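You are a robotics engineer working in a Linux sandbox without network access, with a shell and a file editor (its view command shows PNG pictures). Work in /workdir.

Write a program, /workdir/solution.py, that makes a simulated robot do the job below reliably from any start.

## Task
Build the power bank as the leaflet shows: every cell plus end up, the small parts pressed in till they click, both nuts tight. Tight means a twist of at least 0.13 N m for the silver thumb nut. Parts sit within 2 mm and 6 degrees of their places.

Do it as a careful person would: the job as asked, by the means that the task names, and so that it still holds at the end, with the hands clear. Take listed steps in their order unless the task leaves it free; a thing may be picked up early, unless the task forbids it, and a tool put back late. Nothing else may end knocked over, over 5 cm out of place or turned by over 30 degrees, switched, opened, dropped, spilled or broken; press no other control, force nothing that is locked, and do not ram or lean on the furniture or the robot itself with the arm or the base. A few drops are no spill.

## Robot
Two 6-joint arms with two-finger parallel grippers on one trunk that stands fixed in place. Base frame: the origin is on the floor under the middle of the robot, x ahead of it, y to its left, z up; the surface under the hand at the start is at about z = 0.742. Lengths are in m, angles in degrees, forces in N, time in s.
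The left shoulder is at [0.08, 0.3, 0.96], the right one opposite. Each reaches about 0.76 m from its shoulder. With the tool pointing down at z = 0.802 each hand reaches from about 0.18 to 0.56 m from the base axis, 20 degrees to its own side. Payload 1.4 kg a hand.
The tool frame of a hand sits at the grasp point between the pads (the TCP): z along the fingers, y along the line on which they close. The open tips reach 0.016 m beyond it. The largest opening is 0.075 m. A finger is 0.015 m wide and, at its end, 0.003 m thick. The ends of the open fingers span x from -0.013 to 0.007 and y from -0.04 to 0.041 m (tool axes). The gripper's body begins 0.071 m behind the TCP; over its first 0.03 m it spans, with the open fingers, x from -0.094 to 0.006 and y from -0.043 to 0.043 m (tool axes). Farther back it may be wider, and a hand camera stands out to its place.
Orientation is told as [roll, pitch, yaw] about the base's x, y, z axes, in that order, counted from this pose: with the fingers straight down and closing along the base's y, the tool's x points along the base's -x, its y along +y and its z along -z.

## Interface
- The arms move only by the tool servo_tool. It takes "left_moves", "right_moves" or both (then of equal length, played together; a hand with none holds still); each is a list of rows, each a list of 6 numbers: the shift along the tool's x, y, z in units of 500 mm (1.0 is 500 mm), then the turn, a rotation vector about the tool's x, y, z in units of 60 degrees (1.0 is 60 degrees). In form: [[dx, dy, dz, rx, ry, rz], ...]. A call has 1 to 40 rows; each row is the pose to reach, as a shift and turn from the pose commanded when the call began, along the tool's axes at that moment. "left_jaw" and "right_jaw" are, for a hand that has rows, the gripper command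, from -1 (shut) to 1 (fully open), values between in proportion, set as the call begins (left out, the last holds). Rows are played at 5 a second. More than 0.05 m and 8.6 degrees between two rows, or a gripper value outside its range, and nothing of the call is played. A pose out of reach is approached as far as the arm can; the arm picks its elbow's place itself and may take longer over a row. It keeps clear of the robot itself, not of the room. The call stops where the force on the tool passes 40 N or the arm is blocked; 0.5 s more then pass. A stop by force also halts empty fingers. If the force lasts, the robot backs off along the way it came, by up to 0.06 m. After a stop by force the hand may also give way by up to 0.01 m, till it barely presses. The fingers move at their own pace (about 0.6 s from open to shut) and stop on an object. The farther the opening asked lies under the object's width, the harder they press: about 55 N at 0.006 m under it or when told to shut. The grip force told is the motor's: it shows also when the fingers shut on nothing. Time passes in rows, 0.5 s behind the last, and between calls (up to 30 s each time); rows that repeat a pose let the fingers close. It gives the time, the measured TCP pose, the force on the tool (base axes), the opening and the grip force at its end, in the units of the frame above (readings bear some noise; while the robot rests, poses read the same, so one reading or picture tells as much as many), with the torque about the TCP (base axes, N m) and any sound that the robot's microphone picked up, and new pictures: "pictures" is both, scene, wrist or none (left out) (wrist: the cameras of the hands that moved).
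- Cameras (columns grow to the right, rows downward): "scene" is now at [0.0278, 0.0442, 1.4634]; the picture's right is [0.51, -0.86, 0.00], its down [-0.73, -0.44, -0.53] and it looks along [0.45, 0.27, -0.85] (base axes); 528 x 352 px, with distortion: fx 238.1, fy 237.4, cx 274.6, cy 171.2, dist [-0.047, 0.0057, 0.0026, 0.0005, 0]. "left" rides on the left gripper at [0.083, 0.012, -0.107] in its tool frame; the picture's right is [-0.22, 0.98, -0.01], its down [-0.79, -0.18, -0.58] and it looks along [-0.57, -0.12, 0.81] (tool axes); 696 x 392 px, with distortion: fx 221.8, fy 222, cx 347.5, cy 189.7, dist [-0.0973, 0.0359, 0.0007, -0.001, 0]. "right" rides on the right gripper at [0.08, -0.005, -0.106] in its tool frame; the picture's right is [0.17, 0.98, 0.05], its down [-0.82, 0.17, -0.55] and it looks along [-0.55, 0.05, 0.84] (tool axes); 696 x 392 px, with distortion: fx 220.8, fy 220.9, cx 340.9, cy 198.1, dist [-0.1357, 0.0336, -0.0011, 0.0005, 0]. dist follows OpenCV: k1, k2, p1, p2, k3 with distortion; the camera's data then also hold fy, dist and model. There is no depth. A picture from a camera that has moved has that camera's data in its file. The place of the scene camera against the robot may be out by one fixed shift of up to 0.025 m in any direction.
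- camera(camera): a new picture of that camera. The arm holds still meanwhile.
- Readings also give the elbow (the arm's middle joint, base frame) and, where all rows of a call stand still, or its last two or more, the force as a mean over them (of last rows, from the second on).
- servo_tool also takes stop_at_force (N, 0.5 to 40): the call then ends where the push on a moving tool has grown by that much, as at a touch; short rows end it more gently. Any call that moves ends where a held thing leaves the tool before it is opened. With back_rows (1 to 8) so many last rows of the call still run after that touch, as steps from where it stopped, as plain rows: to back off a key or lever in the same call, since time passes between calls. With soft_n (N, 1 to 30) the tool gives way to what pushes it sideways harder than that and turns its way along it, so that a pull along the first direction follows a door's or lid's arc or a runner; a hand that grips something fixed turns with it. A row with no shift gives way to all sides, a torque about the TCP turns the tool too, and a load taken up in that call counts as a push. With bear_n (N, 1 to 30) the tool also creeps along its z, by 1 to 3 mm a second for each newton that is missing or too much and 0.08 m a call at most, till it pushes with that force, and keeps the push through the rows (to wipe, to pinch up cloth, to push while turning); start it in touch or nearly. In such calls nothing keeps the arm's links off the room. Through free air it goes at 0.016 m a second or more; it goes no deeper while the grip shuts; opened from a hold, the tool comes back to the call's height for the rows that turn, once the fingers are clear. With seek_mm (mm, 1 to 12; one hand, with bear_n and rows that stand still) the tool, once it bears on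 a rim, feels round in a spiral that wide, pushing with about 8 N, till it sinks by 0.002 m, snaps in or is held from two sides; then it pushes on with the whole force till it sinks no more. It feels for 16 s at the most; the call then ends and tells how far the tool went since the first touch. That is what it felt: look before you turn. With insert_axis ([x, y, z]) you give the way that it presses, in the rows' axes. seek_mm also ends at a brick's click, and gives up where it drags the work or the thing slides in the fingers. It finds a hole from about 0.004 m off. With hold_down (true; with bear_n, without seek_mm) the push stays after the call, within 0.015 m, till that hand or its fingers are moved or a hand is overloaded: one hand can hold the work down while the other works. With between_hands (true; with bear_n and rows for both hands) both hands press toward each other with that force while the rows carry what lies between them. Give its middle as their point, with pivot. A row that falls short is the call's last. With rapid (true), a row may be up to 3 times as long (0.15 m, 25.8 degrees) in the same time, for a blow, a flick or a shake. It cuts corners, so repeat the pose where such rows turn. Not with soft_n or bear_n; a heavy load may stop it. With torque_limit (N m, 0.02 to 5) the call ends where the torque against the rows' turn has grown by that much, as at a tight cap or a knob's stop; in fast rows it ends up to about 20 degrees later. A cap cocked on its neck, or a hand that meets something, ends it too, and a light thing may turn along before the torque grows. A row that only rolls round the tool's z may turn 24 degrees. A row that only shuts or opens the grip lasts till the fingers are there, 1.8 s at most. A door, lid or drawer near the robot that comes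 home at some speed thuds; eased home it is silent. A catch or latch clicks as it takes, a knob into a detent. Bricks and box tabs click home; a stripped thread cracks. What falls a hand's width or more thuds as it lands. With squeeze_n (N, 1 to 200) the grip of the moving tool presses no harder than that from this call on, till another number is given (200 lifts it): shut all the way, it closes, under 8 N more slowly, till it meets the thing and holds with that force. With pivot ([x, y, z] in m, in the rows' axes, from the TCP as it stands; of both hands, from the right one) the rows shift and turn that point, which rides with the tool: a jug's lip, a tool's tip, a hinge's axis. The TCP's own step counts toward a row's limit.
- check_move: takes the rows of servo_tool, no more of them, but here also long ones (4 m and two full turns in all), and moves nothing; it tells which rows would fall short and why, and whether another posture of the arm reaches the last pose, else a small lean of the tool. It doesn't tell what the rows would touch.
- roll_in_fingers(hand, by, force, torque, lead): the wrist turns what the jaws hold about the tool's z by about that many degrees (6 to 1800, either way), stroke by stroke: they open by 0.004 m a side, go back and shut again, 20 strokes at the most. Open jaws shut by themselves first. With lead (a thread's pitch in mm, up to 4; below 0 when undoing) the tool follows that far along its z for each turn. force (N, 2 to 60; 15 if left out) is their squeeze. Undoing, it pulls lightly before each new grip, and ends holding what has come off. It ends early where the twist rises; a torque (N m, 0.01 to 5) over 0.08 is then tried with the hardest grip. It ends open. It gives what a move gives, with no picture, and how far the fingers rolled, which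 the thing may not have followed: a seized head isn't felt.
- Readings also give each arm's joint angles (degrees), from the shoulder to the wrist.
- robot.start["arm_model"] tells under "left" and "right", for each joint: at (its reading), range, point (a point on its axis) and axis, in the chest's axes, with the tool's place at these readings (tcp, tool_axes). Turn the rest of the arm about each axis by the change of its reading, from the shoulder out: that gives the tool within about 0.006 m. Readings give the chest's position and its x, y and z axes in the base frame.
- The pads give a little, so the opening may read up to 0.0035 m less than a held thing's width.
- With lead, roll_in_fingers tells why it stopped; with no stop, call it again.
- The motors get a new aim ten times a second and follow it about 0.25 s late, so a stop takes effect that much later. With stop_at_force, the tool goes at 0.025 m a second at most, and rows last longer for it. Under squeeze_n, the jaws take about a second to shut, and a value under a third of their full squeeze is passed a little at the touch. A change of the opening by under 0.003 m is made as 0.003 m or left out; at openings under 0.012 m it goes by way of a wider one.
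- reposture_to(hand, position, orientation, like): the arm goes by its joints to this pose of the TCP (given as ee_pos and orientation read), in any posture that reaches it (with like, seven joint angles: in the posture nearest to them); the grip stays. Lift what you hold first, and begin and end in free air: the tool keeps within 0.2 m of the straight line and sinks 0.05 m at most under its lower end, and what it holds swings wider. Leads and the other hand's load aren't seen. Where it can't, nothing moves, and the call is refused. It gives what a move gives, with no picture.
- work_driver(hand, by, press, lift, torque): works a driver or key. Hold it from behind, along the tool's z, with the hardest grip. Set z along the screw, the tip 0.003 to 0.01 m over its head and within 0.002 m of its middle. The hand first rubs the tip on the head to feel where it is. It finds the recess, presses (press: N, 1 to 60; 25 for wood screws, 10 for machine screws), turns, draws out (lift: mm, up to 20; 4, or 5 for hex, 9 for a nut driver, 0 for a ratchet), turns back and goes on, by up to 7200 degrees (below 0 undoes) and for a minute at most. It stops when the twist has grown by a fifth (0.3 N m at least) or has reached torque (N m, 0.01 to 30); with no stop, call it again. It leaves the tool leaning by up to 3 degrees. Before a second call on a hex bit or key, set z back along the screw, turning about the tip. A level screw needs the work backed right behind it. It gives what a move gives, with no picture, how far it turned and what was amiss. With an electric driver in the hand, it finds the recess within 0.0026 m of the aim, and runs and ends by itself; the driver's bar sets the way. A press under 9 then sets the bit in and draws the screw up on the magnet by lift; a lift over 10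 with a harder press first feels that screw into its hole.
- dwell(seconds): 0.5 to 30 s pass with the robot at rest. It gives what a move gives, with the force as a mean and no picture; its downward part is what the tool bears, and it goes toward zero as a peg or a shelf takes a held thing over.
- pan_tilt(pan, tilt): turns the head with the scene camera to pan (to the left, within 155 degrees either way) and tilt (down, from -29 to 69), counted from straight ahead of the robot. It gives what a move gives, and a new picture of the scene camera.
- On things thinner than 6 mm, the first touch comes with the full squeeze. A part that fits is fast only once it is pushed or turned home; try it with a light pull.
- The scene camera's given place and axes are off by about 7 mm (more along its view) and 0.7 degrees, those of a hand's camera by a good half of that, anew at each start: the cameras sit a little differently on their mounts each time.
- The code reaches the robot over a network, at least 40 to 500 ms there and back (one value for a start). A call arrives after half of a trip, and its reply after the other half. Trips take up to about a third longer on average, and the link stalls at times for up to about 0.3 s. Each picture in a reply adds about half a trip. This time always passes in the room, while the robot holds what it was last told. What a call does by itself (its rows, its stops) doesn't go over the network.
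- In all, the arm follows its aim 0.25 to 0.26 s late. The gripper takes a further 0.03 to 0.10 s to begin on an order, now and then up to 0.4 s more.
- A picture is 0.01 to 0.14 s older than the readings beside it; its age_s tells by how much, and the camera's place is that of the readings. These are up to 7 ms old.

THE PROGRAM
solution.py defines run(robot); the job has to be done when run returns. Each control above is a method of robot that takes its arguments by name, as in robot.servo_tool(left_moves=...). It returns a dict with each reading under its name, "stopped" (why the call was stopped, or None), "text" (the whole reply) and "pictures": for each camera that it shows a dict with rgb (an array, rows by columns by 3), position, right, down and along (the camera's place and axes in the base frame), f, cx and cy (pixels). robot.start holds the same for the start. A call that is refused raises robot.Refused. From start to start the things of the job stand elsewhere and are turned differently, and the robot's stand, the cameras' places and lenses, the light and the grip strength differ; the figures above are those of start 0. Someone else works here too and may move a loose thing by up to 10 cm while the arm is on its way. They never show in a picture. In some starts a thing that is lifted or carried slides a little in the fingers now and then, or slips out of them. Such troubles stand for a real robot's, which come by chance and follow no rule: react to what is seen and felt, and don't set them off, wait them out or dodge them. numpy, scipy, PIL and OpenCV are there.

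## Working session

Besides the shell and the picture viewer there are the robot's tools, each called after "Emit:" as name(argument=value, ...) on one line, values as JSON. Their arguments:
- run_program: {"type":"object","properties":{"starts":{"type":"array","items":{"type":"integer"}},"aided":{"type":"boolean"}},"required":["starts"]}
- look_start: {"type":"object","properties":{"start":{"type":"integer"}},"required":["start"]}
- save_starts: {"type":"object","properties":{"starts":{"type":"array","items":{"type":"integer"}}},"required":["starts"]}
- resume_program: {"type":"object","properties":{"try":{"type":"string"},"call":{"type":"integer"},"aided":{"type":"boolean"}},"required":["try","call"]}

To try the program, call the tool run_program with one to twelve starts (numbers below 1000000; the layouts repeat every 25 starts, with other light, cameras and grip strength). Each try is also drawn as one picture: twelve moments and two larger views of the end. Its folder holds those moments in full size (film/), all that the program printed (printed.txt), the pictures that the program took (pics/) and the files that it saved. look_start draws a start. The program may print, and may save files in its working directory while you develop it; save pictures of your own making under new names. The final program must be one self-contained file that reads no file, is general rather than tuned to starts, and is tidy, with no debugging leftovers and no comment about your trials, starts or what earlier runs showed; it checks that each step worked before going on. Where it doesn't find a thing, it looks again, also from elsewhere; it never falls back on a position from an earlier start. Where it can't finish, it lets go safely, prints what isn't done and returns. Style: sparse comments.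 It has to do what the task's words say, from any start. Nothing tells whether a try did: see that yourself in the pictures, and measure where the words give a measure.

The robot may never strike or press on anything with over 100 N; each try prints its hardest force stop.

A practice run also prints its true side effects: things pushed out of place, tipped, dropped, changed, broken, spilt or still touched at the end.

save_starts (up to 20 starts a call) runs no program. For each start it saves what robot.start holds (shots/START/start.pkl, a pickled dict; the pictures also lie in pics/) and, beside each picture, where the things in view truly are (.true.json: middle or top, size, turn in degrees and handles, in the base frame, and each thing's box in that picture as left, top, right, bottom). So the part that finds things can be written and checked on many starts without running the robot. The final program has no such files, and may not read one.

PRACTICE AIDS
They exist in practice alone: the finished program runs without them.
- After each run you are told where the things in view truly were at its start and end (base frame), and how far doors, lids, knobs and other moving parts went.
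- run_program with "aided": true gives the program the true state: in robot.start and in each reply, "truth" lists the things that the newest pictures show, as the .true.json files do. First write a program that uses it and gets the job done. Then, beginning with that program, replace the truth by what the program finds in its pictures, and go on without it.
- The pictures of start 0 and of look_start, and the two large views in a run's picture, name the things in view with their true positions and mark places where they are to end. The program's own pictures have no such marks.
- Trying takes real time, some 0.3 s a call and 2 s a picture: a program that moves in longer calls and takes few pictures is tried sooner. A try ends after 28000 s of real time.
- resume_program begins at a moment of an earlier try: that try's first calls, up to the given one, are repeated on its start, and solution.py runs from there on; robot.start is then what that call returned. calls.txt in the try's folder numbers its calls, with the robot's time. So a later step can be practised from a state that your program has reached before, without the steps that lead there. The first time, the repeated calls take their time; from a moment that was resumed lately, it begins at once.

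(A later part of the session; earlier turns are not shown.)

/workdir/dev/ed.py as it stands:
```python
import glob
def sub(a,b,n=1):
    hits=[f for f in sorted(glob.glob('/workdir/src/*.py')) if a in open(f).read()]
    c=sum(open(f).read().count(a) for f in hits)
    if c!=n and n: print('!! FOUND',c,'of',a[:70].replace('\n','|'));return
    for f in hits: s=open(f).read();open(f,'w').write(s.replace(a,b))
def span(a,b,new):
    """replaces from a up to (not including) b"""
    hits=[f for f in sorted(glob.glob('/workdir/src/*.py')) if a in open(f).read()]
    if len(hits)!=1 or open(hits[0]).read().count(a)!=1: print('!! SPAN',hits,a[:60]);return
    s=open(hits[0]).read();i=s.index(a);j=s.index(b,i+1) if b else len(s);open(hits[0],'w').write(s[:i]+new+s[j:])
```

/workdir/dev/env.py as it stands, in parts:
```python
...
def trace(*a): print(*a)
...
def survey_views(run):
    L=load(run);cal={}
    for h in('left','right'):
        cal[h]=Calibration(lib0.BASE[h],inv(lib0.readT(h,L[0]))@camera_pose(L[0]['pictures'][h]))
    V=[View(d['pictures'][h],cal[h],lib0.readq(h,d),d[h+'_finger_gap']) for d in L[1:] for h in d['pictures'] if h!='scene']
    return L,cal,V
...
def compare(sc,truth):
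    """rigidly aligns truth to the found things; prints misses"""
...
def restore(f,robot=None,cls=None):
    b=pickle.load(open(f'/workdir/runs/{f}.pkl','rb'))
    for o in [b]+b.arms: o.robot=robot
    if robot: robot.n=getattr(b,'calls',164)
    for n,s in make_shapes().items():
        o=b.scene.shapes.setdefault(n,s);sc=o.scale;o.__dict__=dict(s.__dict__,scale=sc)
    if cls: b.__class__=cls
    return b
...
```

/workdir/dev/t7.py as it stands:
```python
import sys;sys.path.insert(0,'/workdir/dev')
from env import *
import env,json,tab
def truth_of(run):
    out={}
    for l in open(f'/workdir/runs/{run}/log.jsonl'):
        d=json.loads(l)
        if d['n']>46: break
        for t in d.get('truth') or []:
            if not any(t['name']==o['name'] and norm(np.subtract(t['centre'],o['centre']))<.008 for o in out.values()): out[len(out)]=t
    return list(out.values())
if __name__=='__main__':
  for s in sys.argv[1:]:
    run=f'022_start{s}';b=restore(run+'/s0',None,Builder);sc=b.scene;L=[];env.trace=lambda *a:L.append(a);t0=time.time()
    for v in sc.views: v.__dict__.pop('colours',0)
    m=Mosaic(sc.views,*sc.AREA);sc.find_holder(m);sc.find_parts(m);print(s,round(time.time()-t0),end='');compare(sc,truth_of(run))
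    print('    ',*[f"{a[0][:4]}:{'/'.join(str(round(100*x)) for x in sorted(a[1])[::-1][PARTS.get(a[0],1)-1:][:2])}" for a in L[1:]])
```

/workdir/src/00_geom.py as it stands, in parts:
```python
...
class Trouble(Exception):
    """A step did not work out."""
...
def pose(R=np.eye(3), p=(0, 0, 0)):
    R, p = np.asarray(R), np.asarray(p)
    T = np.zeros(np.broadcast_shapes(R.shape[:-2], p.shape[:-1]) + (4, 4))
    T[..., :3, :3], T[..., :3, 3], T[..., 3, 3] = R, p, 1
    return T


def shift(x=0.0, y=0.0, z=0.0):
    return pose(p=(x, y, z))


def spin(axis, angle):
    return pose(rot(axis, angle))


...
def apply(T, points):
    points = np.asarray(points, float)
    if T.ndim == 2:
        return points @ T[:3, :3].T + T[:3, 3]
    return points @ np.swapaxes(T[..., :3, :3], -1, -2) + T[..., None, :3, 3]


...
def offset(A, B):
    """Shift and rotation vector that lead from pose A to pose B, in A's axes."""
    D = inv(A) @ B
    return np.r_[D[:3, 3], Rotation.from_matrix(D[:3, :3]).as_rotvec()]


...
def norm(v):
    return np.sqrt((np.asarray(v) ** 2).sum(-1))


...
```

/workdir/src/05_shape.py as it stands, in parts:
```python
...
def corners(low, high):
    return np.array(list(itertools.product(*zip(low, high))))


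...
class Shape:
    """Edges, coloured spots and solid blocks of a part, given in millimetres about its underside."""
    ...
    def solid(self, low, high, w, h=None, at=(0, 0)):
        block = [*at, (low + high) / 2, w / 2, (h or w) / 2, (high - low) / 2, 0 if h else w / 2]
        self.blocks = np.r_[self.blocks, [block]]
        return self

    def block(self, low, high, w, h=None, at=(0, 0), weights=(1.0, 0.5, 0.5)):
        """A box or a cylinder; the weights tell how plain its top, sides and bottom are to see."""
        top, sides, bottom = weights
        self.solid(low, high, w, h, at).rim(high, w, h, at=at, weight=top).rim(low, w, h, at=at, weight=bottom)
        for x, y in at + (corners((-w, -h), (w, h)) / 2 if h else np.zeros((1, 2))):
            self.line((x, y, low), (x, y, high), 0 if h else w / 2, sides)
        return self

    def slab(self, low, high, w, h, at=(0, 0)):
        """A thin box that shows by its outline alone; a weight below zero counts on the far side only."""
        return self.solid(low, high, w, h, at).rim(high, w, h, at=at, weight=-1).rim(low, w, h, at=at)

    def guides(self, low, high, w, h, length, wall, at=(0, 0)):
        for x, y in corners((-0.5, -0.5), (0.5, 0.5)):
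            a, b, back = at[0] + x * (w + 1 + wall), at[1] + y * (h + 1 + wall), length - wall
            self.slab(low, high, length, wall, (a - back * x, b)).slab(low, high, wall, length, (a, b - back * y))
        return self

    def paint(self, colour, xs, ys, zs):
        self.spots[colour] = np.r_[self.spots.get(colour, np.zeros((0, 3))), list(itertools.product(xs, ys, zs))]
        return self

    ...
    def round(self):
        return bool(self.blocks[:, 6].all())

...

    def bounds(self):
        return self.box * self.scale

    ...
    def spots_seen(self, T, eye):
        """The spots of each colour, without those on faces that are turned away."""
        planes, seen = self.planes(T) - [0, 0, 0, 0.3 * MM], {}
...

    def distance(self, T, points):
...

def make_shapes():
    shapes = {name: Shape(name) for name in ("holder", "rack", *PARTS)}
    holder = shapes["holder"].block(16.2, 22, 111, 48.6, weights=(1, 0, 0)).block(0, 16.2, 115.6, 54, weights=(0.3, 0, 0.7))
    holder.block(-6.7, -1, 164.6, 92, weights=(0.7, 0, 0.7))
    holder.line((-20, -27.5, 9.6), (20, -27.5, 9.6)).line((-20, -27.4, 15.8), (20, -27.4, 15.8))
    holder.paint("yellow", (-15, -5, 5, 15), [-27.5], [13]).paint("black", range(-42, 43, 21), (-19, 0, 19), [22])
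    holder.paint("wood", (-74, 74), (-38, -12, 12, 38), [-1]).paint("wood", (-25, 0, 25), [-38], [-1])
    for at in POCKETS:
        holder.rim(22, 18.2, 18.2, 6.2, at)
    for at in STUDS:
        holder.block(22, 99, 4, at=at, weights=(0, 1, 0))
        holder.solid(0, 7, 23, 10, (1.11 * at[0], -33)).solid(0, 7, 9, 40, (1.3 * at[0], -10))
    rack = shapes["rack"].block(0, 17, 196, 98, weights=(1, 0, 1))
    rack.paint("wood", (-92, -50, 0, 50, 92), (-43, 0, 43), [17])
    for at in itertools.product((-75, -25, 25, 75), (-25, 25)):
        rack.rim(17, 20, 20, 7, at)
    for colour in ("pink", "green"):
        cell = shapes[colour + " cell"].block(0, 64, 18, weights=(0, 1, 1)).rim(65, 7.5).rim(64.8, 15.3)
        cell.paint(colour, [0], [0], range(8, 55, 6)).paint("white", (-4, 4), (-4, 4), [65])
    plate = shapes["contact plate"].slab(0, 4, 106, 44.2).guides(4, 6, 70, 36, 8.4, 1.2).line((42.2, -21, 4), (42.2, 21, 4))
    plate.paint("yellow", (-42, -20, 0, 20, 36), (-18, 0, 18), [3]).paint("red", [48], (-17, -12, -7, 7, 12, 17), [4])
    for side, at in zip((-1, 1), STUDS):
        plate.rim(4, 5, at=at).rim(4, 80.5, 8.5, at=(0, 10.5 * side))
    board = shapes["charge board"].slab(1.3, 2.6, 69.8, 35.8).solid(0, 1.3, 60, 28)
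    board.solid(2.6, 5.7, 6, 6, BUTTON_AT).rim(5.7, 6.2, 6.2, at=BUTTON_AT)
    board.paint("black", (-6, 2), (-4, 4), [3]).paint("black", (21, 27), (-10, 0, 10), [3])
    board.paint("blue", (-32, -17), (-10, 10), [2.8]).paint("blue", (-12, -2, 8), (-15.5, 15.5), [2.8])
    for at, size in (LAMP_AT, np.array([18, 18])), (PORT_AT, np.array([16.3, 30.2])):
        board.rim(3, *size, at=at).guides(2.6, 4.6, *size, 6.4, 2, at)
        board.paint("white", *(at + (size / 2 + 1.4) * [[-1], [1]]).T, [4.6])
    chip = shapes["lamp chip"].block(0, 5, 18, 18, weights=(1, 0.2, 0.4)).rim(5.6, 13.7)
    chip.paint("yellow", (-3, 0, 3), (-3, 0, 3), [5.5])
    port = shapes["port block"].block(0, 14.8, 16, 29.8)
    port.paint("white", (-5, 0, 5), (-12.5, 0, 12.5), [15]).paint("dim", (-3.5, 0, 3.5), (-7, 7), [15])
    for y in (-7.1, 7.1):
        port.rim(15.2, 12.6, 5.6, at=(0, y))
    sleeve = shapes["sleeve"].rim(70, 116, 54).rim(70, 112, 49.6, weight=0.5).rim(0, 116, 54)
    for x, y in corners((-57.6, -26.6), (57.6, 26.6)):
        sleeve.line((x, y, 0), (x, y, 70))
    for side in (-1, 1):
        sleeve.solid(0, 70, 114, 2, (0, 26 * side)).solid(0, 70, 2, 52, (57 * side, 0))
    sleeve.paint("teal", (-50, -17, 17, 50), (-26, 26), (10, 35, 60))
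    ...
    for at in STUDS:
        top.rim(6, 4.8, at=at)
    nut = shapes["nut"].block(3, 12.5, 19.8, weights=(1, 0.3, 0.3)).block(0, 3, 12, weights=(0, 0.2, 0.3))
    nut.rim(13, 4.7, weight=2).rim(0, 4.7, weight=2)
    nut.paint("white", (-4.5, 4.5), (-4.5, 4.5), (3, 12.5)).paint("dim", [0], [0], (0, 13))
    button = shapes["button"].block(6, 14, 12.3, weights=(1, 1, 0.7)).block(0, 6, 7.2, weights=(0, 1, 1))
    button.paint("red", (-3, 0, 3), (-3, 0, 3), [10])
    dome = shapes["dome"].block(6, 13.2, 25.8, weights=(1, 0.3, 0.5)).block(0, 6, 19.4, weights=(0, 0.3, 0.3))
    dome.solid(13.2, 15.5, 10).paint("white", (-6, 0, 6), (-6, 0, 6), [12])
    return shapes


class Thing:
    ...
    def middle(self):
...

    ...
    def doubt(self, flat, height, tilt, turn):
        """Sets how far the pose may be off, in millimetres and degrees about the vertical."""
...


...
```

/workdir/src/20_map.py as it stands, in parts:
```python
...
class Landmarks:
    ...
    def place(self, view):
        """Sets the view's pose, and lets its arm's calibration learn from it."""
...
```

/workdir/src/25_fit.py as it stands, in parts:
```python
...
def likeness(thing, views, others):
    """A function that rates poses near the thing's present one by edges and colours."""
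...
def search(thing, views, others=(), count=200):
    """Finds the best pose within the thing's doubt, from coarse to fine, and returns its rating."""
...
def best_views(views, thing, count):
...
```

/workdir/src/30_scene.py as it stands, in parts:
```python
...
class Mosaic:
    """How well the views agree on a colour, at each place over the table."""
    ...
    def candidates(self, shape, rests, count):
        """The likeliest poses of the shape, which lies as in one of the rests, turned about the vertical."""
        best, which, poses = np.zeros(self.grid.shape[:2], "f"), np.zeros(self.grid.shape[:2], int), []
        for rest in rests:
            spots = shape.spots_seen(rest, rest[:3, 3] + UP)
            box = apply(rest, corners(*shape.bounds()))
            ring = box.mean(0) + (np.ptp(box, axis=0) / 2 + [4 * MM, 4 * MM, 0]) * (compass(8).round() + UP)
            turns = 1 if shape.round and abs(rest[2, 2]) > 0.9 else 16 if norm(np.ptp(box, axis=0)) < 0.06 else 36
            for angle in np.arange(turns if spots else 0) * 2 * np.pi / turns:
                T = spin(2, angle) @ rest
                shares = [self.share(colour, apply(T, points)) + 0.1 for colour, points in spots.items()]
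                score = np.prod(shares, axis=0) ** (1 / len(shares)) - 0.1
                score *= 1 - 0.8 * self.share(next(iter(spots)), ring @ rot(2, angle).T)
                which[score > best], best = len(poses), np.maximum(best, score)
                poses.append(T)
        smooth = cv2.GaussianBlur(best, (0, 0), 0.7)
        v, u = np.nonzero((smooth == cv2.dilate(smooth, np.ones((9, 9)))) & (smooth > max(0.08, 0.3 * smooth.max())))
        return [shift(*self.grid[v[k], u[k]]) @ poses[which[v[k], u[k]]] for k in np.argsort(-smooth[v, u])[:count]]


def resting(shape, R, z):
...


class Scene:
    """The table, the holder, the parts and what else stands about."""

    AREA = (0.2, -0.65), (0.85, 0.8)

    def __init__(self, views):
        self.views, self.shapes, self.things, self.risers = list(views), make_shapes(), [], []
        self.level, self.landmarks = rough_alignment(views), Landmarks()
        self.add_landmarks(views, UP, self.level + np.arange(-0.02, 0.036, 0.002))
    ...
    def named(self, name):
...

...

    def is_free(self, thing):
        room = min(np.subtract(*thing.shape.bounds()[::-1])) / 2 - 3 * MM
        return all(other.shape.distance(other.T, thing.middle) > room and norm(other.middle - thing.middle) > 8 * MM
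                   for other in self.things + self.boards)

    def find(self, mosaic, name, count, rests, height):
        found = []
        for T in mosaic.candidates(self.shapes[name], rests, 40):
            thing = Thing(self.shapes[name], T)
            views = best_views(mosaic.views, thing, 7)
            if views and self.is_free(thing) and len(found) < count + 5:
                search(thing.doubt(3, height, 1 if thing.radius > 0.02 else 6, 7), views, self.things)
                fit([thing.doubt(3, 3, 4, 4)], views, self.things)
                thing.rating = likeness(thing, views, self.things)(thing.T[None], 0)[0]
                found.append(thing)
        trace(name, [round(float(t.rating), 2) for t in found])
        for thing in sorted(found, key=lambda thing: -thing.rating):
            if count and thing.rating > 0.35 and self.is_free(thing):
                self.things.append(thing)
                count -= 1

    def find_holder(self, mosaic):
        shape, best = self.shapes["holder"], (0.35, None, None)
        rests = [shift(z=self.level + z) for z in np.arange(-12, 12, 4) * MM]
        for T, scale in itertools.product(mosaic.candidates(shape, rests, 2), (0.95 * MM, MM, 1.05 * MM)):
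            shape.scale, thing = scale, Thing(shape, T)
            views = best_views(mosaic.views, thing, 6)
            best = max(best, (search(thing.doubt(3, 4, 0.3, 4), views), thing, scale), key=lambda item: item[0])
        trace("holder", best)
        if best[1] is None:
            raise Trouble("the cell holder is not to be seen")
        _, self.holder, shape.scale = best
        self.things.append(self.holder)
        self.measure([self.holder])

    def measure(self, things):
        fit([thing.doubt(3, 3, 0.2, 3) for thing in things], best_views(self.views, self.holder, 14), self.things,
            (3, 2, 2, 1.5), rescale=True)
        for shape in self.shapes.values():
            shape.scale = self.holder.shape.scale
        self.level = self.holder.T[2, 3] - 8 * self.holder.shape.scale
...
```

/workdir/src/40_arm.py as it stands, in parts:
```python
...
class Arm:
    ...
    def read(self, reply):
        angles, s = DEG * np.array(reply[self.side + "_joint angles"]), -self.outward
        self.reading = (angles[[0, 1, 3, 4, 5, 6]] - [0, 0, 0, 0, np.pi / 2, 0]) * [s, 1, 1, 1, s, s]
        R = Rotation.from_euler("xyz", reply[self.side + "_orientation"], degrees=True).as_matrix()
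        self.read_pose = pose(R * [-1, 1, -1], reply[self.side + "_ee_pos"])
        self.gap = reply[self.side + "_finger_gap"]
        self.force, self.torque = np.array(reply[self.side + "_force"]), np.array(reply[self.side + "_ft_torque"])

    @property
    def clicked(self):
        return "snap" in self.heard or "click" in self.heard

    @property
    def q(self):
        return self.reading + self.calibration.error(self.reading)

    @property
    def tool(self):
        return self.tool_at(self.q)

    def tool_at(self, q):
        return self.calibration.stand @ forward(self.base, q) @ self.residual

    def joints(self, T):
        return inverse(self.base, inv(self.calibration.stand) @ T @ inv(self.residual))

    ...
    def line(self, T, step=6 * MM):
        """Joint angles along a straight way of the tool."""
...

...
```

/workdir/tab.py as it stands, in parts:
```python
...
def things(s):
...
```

View /workdir/v/a.png

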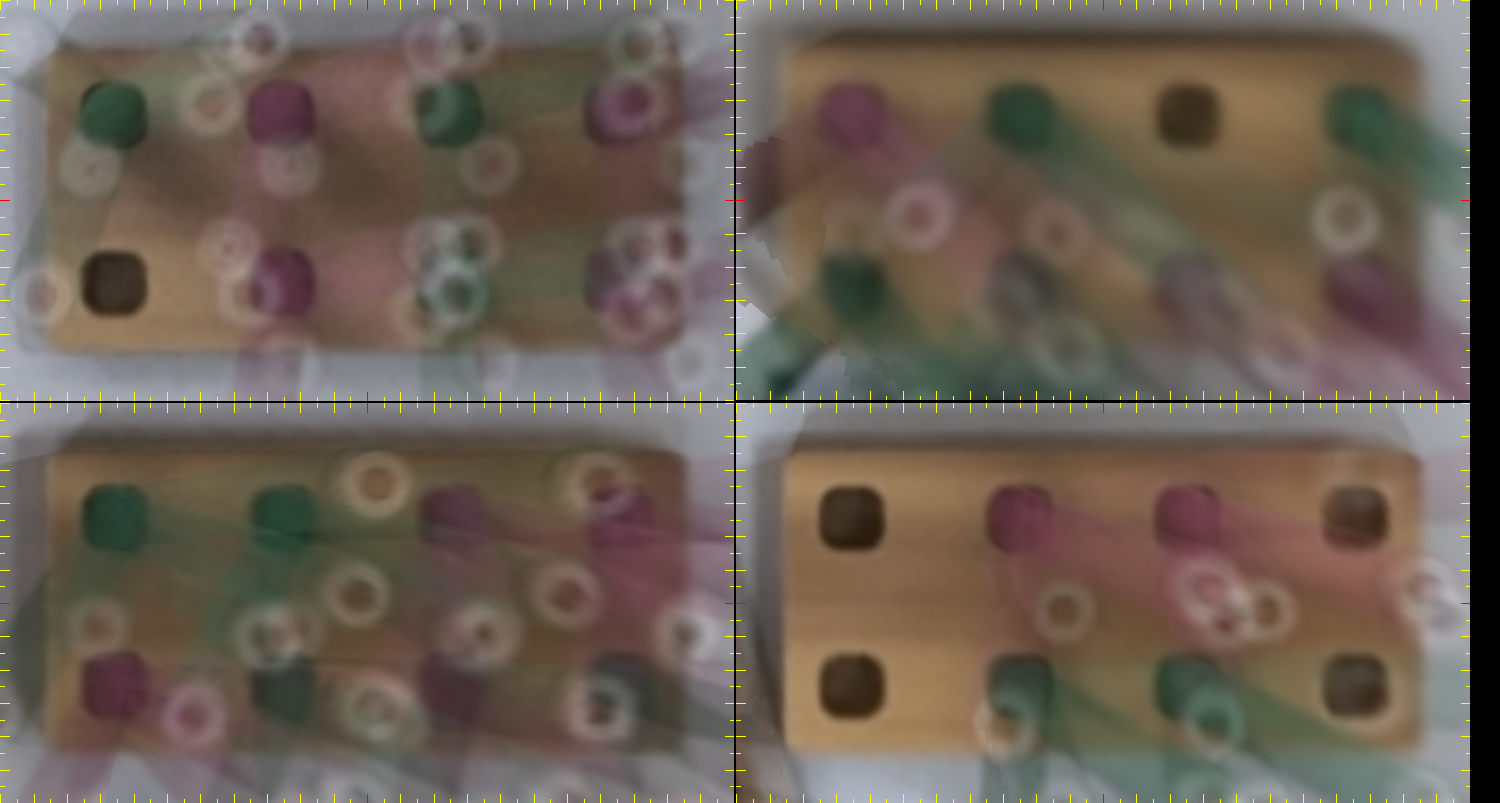

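```bash
cd /workdir && python - <<'E'
import sys;sys.path.insert(0,'dev')
from ed import *
span('    shapes = {name: Shape(name)','    for colour in ("pink", "green")','''    shapes = {name: Shape(name) for name in ("holder", "jig", "holder in jig", "rack", *PARTS)}
    for holder in shapes["holder"], shapes["holder in jig"]:
        holder.block(16.2, 22, 111, 48.6, weights=(1, 0, 0)).block(0, 16.2, 115.6, 54, weights=(0.3, 0.3, 0.7))
        holder.line((-20, -27.5, 9.6), (20, -27.5, 9.6)).line((-20, -27.4, 15.8), (20, -27.4, 15.8))
        holder.paint("yellow", (-15, -5, 5, 15), [-27.5], [13]).paint("black", range(-42, 43, 21), (-19, 0, 19), [22])
        for at in POCKETS:
            holder.rim(22, 18.2, 18.2, 6.2, at)
        for at in STUDS:
            holder.block(22, 99, 4, at=at, weights=(0, 1, 0))
    for jig in shapes["jig"], shapes["holder in jig"]:
        jig.block(-6.7, -1, 164.6, 92, weights=(0.7, 0, 0.7))
        jig.paint("wood", (-74, 74), (-38, -12, 12, 38), [-1]).paint("wood", (-25, 0, 25), [-38], [-1])
        for side in (-1, 1):
            jig.solid(0, 7, 23, 10, (54.4 * side, -33)).solid(0, 7, 9, 40, (63.7 * side, -10))
    rack = shapes["rack"].solid(0, 17, 191, 90.5).rim(17, 191, 90.5, 5).rim(0, 191, 90.5, 5)
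    rack.paint("wood", (-90, -50, 0, 50, 90), (-40, 0, 40), [17])
    for at in itertools.product((-75.6, -25.2, 25.2, 75.6), (-25.2, 25.2)):
        rack.rim(17, 19.6, 19.6, 7, at)
''')
sub('def slab(self, low, high, w, h, at=(0, 0)):','def slab(self, low, high, w, h, at=(0, 0), weight=1.0):')
sub('.rim(high, w, h, at=at, weight=-1).rim(low, w, h, at=at)','.rim(high, w, h, at=at, weight=-weight).rim(low, w, h, at=at, weight=weight)')
sub('self.slab(low, high, length, wall, (a - back * x, b)).slab(low, high, wall, length, (a, b - back * y))','self.slab(low, high, length, wall, (a - back * x, b), 0.4).slab(low, high, wall, length, (a, b - back * y), 0.4)')
sub('dome.solid(13.2, 15.5, 10)','dome.solid(13.2, 18, 12)')
sub('chip.paint("yellow", (-3, 0, 3), (-3, 0, 3), [5.5])','chip.paint("yellow", (-3, 0, 3), (-3, 0, 3), [5.5]).paint("white", (-5, 5), (-5, 5), [0])')
sub('.paint("dim", (-3.5, 0, 3.5), (-7, 7), [15])','.paint("white", (-4, 4), (-10, 0, 10), [0])\n    port.paint("dim", (-3.5, 0, 3.5), (-7, 7), [15]).paint("white", [0], (-2, 0, 2), [12])')
sub('''    def bounds(self):''','''    @property
    def lies(self):
        """The ways in which the shape can rest, the upright one first."""
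        w, h, tall = self.box[1] - self.box[0]
        if self.name in ("rack", "top plate"):
            return [np.eye(3)]
        return ([np.eye(3)] + [rot(0, np.pi)] * (tall < 50) + [rot(0, np.pi / 2)] * int(tall > h / 4 and self.name != "dome")
                + [rot(1, np.pi / 2)] * int(tall > w / 3 and not self.round))

    def bounds(self):'''.replace('* (tall < 50)','* int(tall < 50)'))
sub('''            spots = shape.spots_seen(rest, rest[:3, 3] + UP)
''','''            spots = {colour: points for colour, points in shape.spots_seen(rest, rest[:3, 3] + UP).items() if colour != "dim"}
''')
sub('(smooth > max(0.08, 0.3 * smooth.max()))','(smooth > max(0.08, 0.2 * smooth.max()))')
span('    def is_free(self',None,'''    def is_free(self, thing):
        room = min(np.subtract(*thing.shape.bounds()[::-1])) / 2 - 3 * MM
        return all(other.shape.distance(other.T, thing.middle) > room and norm(other.middle - thing.middle) > 8 * MM
                   for other in self.things + self.boards if other is not thing)

    def refine(self, thing, views, flat=3.0, height=2.5):
        search(thing.doubt(flat, height, 1, 7), views, self.things)
        fit([thing.doubt(3, height, 1, 4)], views, self.things)
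        thing.rating = likeness(thing, views, self.things)(thing.T[None], 0)[0]
        return thing

    def identify(self, thing, views):
        """The best of all the ways in which the thing may lie about its place."""
        shape, found = thing.shape, [thing]
        jitter = pose(p=RANDOM.normal(0, [2 * MM + 0.05 * thing.radius] * 2 + [2 * MM], (40, 3)))
        floor = max(apply(thing.T, corners(*shape.bounds()))[:, 2].min(), self.level + MM)
        others = [other for other in self.things if other is not thing]
        for R in shape.lies:
            turns = spin(2, np.arange(1 if shape.round and abs(R[2, 2]) > 0.9 else 18) * 20 * DEG)
            trials = [Thing(shape, T) for T in shift(*thing.middle[:2]) @ turns @ resting(shape, R, floor)]
            ratings = [likeness(trial, views[:3], others)(jitter @ trial.T, 1.5 * MM).max() for trial in trials]
            found += [self.refine(trials[k], views, 3 + 50 * thing.radius) for k in np.argsort(ratings)[-2:]]
        trace(" lies", thing, [(round(t.T[2, 2]), round(100 * t.rating)) for t in found])
        return max(found, key=merit)

    def candidates(self, mosaic, name, wanted, any_lie):
        shape = self.shapes[name]
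        lifts = [11.5] if name in ON_RISERS else [0 if name in ("rack", "sleeve") else 2.5]
        rests = [resting(shape, R, self.level + lift * MM) for R in shape.lies[:4 if any_lie else 1]
                 for lift in ({*lifts, 2.5, 18} if any_lie else lifts)]
        trials = [Thing(shape, T) for T in mosaic.candidates(shape, rests, 100)]
        trials = [t for t in trials if norm(t.middle - self.holder.middle) < 0.6 and self.is_free(t)]
        found = []
        for thing in trials[:30 if next(iter(shape.spots)) == "white" else wanted + 7]:
            views = best_views(mosaic.views, thing, 7)
            if len(views) > 1:
                found.append(self.refine(thing, views, 3 + 50 * thing.radius, 5 if any_lie else 2.5))
        found.sort(key=merit, reverse=True)
        return [self.identify(thing, best_views(mosaic.views, thing, 7)) if any_lie or thing.radius < 0.025 else thing
                for thing in found[:wanted + 2]]

    def missing(self):
        return {name: count - len(self.named(name)) for name, count in {"rack": 1, **PARTS}.items() if count > len(self.named(name))}

    def find_parts(self, mosaic, least=0.33):
        """Adds the missing things that the mosaic's views show: large ones first, and upright ones before others."""
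        small = {name for name in PARTS if Thing(self.shapes[name], None).radius < 0.025}
        for names, any_lie, bar in (({"rack"}, False, 0.2), (set(PARTS) - small, False, least), (small, False, 0.42),
                                    (set(PARTS), True, least)):
            found = [thing for name, wanted in self.missing().items() if name in names
                     for thing in self.candidates(mosaic, name, wanted, any_lie)]
            trace("found", [(t, round(100 * merit(t))) for t in found])
            for thing in sorted(found, key=merit, reverse=True):
                if merit(thing) > bar and thing.shape.name in self.missing() and self.is_free(thing):
                    self.things.append(thing)

    def find_holder(self, mosaic):
        shape, best = self.shapes["holder in jig"], (0.3, None, None)
        rests = [shift(z=self.level + z) for z in np.arange(-12, 12, 4) * MM]
        for T, scale in itertools.product(mosaic.candidates(shape, rests, 3), (0.95 * MM, MM, 1.05 * MM)):
            shape.scale, thing = scale, Thing(shape, T)
            views = best_views(mosaic.views, thing, 6)
            best = max(best, (search(thing.doubt(3, 4, 0.05, 4), views), thing, scale), key=lambda item: item[0])
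        trace("holder", best)
        if best[1] is None:
            raise Trouble("the cell holder is not to be seen")
        _, both, shape.scale = best
        views = best_views(mosaic.views, both, 14)
        fit([both.doubt(3, 3, 0.05, 3)], views, (), (3, 2, 2, 1.5), rescale=True)
        for other in self.shapes.values():
            other.scale = shape.scale
        self.level = both.T[2, 3] - 7.5 * shape.scale
        self.holder, jig = (Thing(self.shapes[name], both.T).doubt(1, 0.2, 0.05, 1) for name in ("holder", "jig"))
        self.things, self.stack = [self.holder, jig], [self.holder]
        fit(self.things, views)
''')
sub('''class Scene:''','''def merit(thing):
    return thing.rating * (1 if thing.T[2, 2] > 0.9 else 0.9)


class Scene:''')
sub('''

def make_shapes():''','''ON_RISERS = "contact plate", "top plate", "charge board", "lamp chip"


def make_shapes():''')
E
cd dev; cat > t1.py <<'E'
from t7 import *
def state(s):
    if s in(12,13,14,16,17,18,19,20,21,22,23,24):
        run=f'022_start{s}';b=restore(run+'/s0',None,Builder);TR=truth_of(run)
        for v in b.scene.views: v.__dict__.pop('colours',0)
        return b.scene,TR+[t for t in tab.things(s) if t['name'] not in {u['name'] for u in TR}]
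    L,cal,V=survey_views(f'/workdir/runs/010_start{s}');return Scene(V),tab.things(s)
if __name__=='__main__':
  ims=[]
  for s in map(int,sys.argv[2:]):
    L=[];env.trace=lambda *a:L.append(a);sc,TR=state(s);t0=time.time()
    m=Mosaic(sc.views,*sc.AREA);sc.find_holder(m);sc.find_parts(m)
    import io,contextlib;o=io.StringIO()
    with contextlib.redirect_stdout(o): compare(sc,TR)
    print(s,round(time.time()-t0),o.getvalue().strip().split('BAD')[1].replace('.0',''),*[f'{t.shape.name[:3]}{round(100*t.rating)}'+('' if t.T[2,2]>.9 else f'^{t.T[2,2]:.0f}') for t in sc.things if t.rating<.45 or t.T[2,2]<.9],(offset(sc.things[1].T,sc.holder.T)[:2]/MM).round(1))
    if 'v' in sys.argv[1]: [print(*a) for a in L if a[0]!='refine']
E
(python t1.py q 12 13 14 16 17 18 0 1 2 3 4 5 > /tmp/a.txt 2>&1 &  python t1.py q 19 20 21 22 23 24 6 7 8 9 10 11 > /tmp/b.txt 2>&1; wait); cat /tmp/a.txt /tmp/b.txt | tr -s ' '
```

```text
12 61 [('nut', [-40, 23, -1])] missing ['nut'] cha33 [-0.1 -0.1]
13 64 [('port block', [-130, -281, -0])] missing [] rac40 pin42 gre41 pin41 cha35 por34 [-0.1 0. ]
14 53 [] missing [] cha34 nut43 nut42 [-0.4 0.2]
16 62 [('nut', [1009, 1007, 1020]), ('nut', [1012, 1006, 1019])] missing ['nut'] rac34 pin44 gre41 cha39 [-0.2 0.1]
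17 61 [('port block', [-171, 25, 1])] missing ['button'] pin45 cha39 por37^-1 [0.1 0. ]
18 65 [('nut', [171, -139, 4])] missing ['nut'] rac44 pin36 cha33 por44 dom34 [-0.1 -0.1]
Traceback (most recent call last):
 File "/workdir/dev/t1.py", line 14, in <module>
 with contextlib.redirect_stdout(o): compare(sc,TR)
 ~~~~~~~^^^^^^^
 File "/workdir/dev/env.py", line 96, in compare
 a,b=np.array([p[0] for p in P]),np.array([p[1] for p in P]);k=norm(apply(X,a)-b)<tol
 ~~~~~^^^^^
 File "/workdir/src/00_geom.py", line 64, in apply
 return points @ T[:3, :3].T + T[:3, 3]
 ~~~~~~~^~~~~~~~~~~~~
ValueError: matmul: Input operand 1 has a mismatch in its core dimension 0, with gufunc signature (n?,k),(k,m?)->(n?,m?) (size 3 is different from 0)
19 81 [('charge board', [1004, 1001, 1000]), ('port block', [-204, -183, -2])] missing ['charge board'] gre44 pin44 sle43 nut39 por41^-1 [-0.1 0. ]
20 55 [('green cell', [1, 4, 1]), ('sleeve', [-0, 4, 0])] missing [] cha37 [-0.1 -0. ]
21 76 [('charge board', [52, 162, -7]), ('nut', [29, -75, -0])] missing ['nut'] cha44 [ 0. -0.]
22 60 [] missing ['dome'] cha41 [-0. 0.1]
23 58 [('nut', [-70, -98, 1])] missing [] rac43 cha36 nut35 [ 0. -0.]
24 64 [('port block', [-60, -308, 1])] missing [] rac44 cha38 por33 [-0. -0.2]
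Traceback (most recent call last):
 File "/workdir/dev/t1.py", line 14, in <module>
 with contextlib.redirect_stdout(o): compare(sc,TR)
 ~~~~~~~^^^^^^^
 File "/workdir/dev/env.py", line 96, in compare
 a,b=np.array([p[0] for p in P]),np.array([p[1] for p in P]);k=norm(apply(X,a)-b)<tol
 ~~~~~^^^^^
 File "/workdir/src/00_geom.py", line 64, in apply
 return points @ T[:3, :3].T + T[:3, 3]
 ~~~~~~~^~~~~~~~~~~~~
ValueError: matmul: Input operand 1 has a mismatch in its core dimension 0, with gufunc signature (n?,k),(k,m?)->(n?,m?) (size 3 is different from 0)
```

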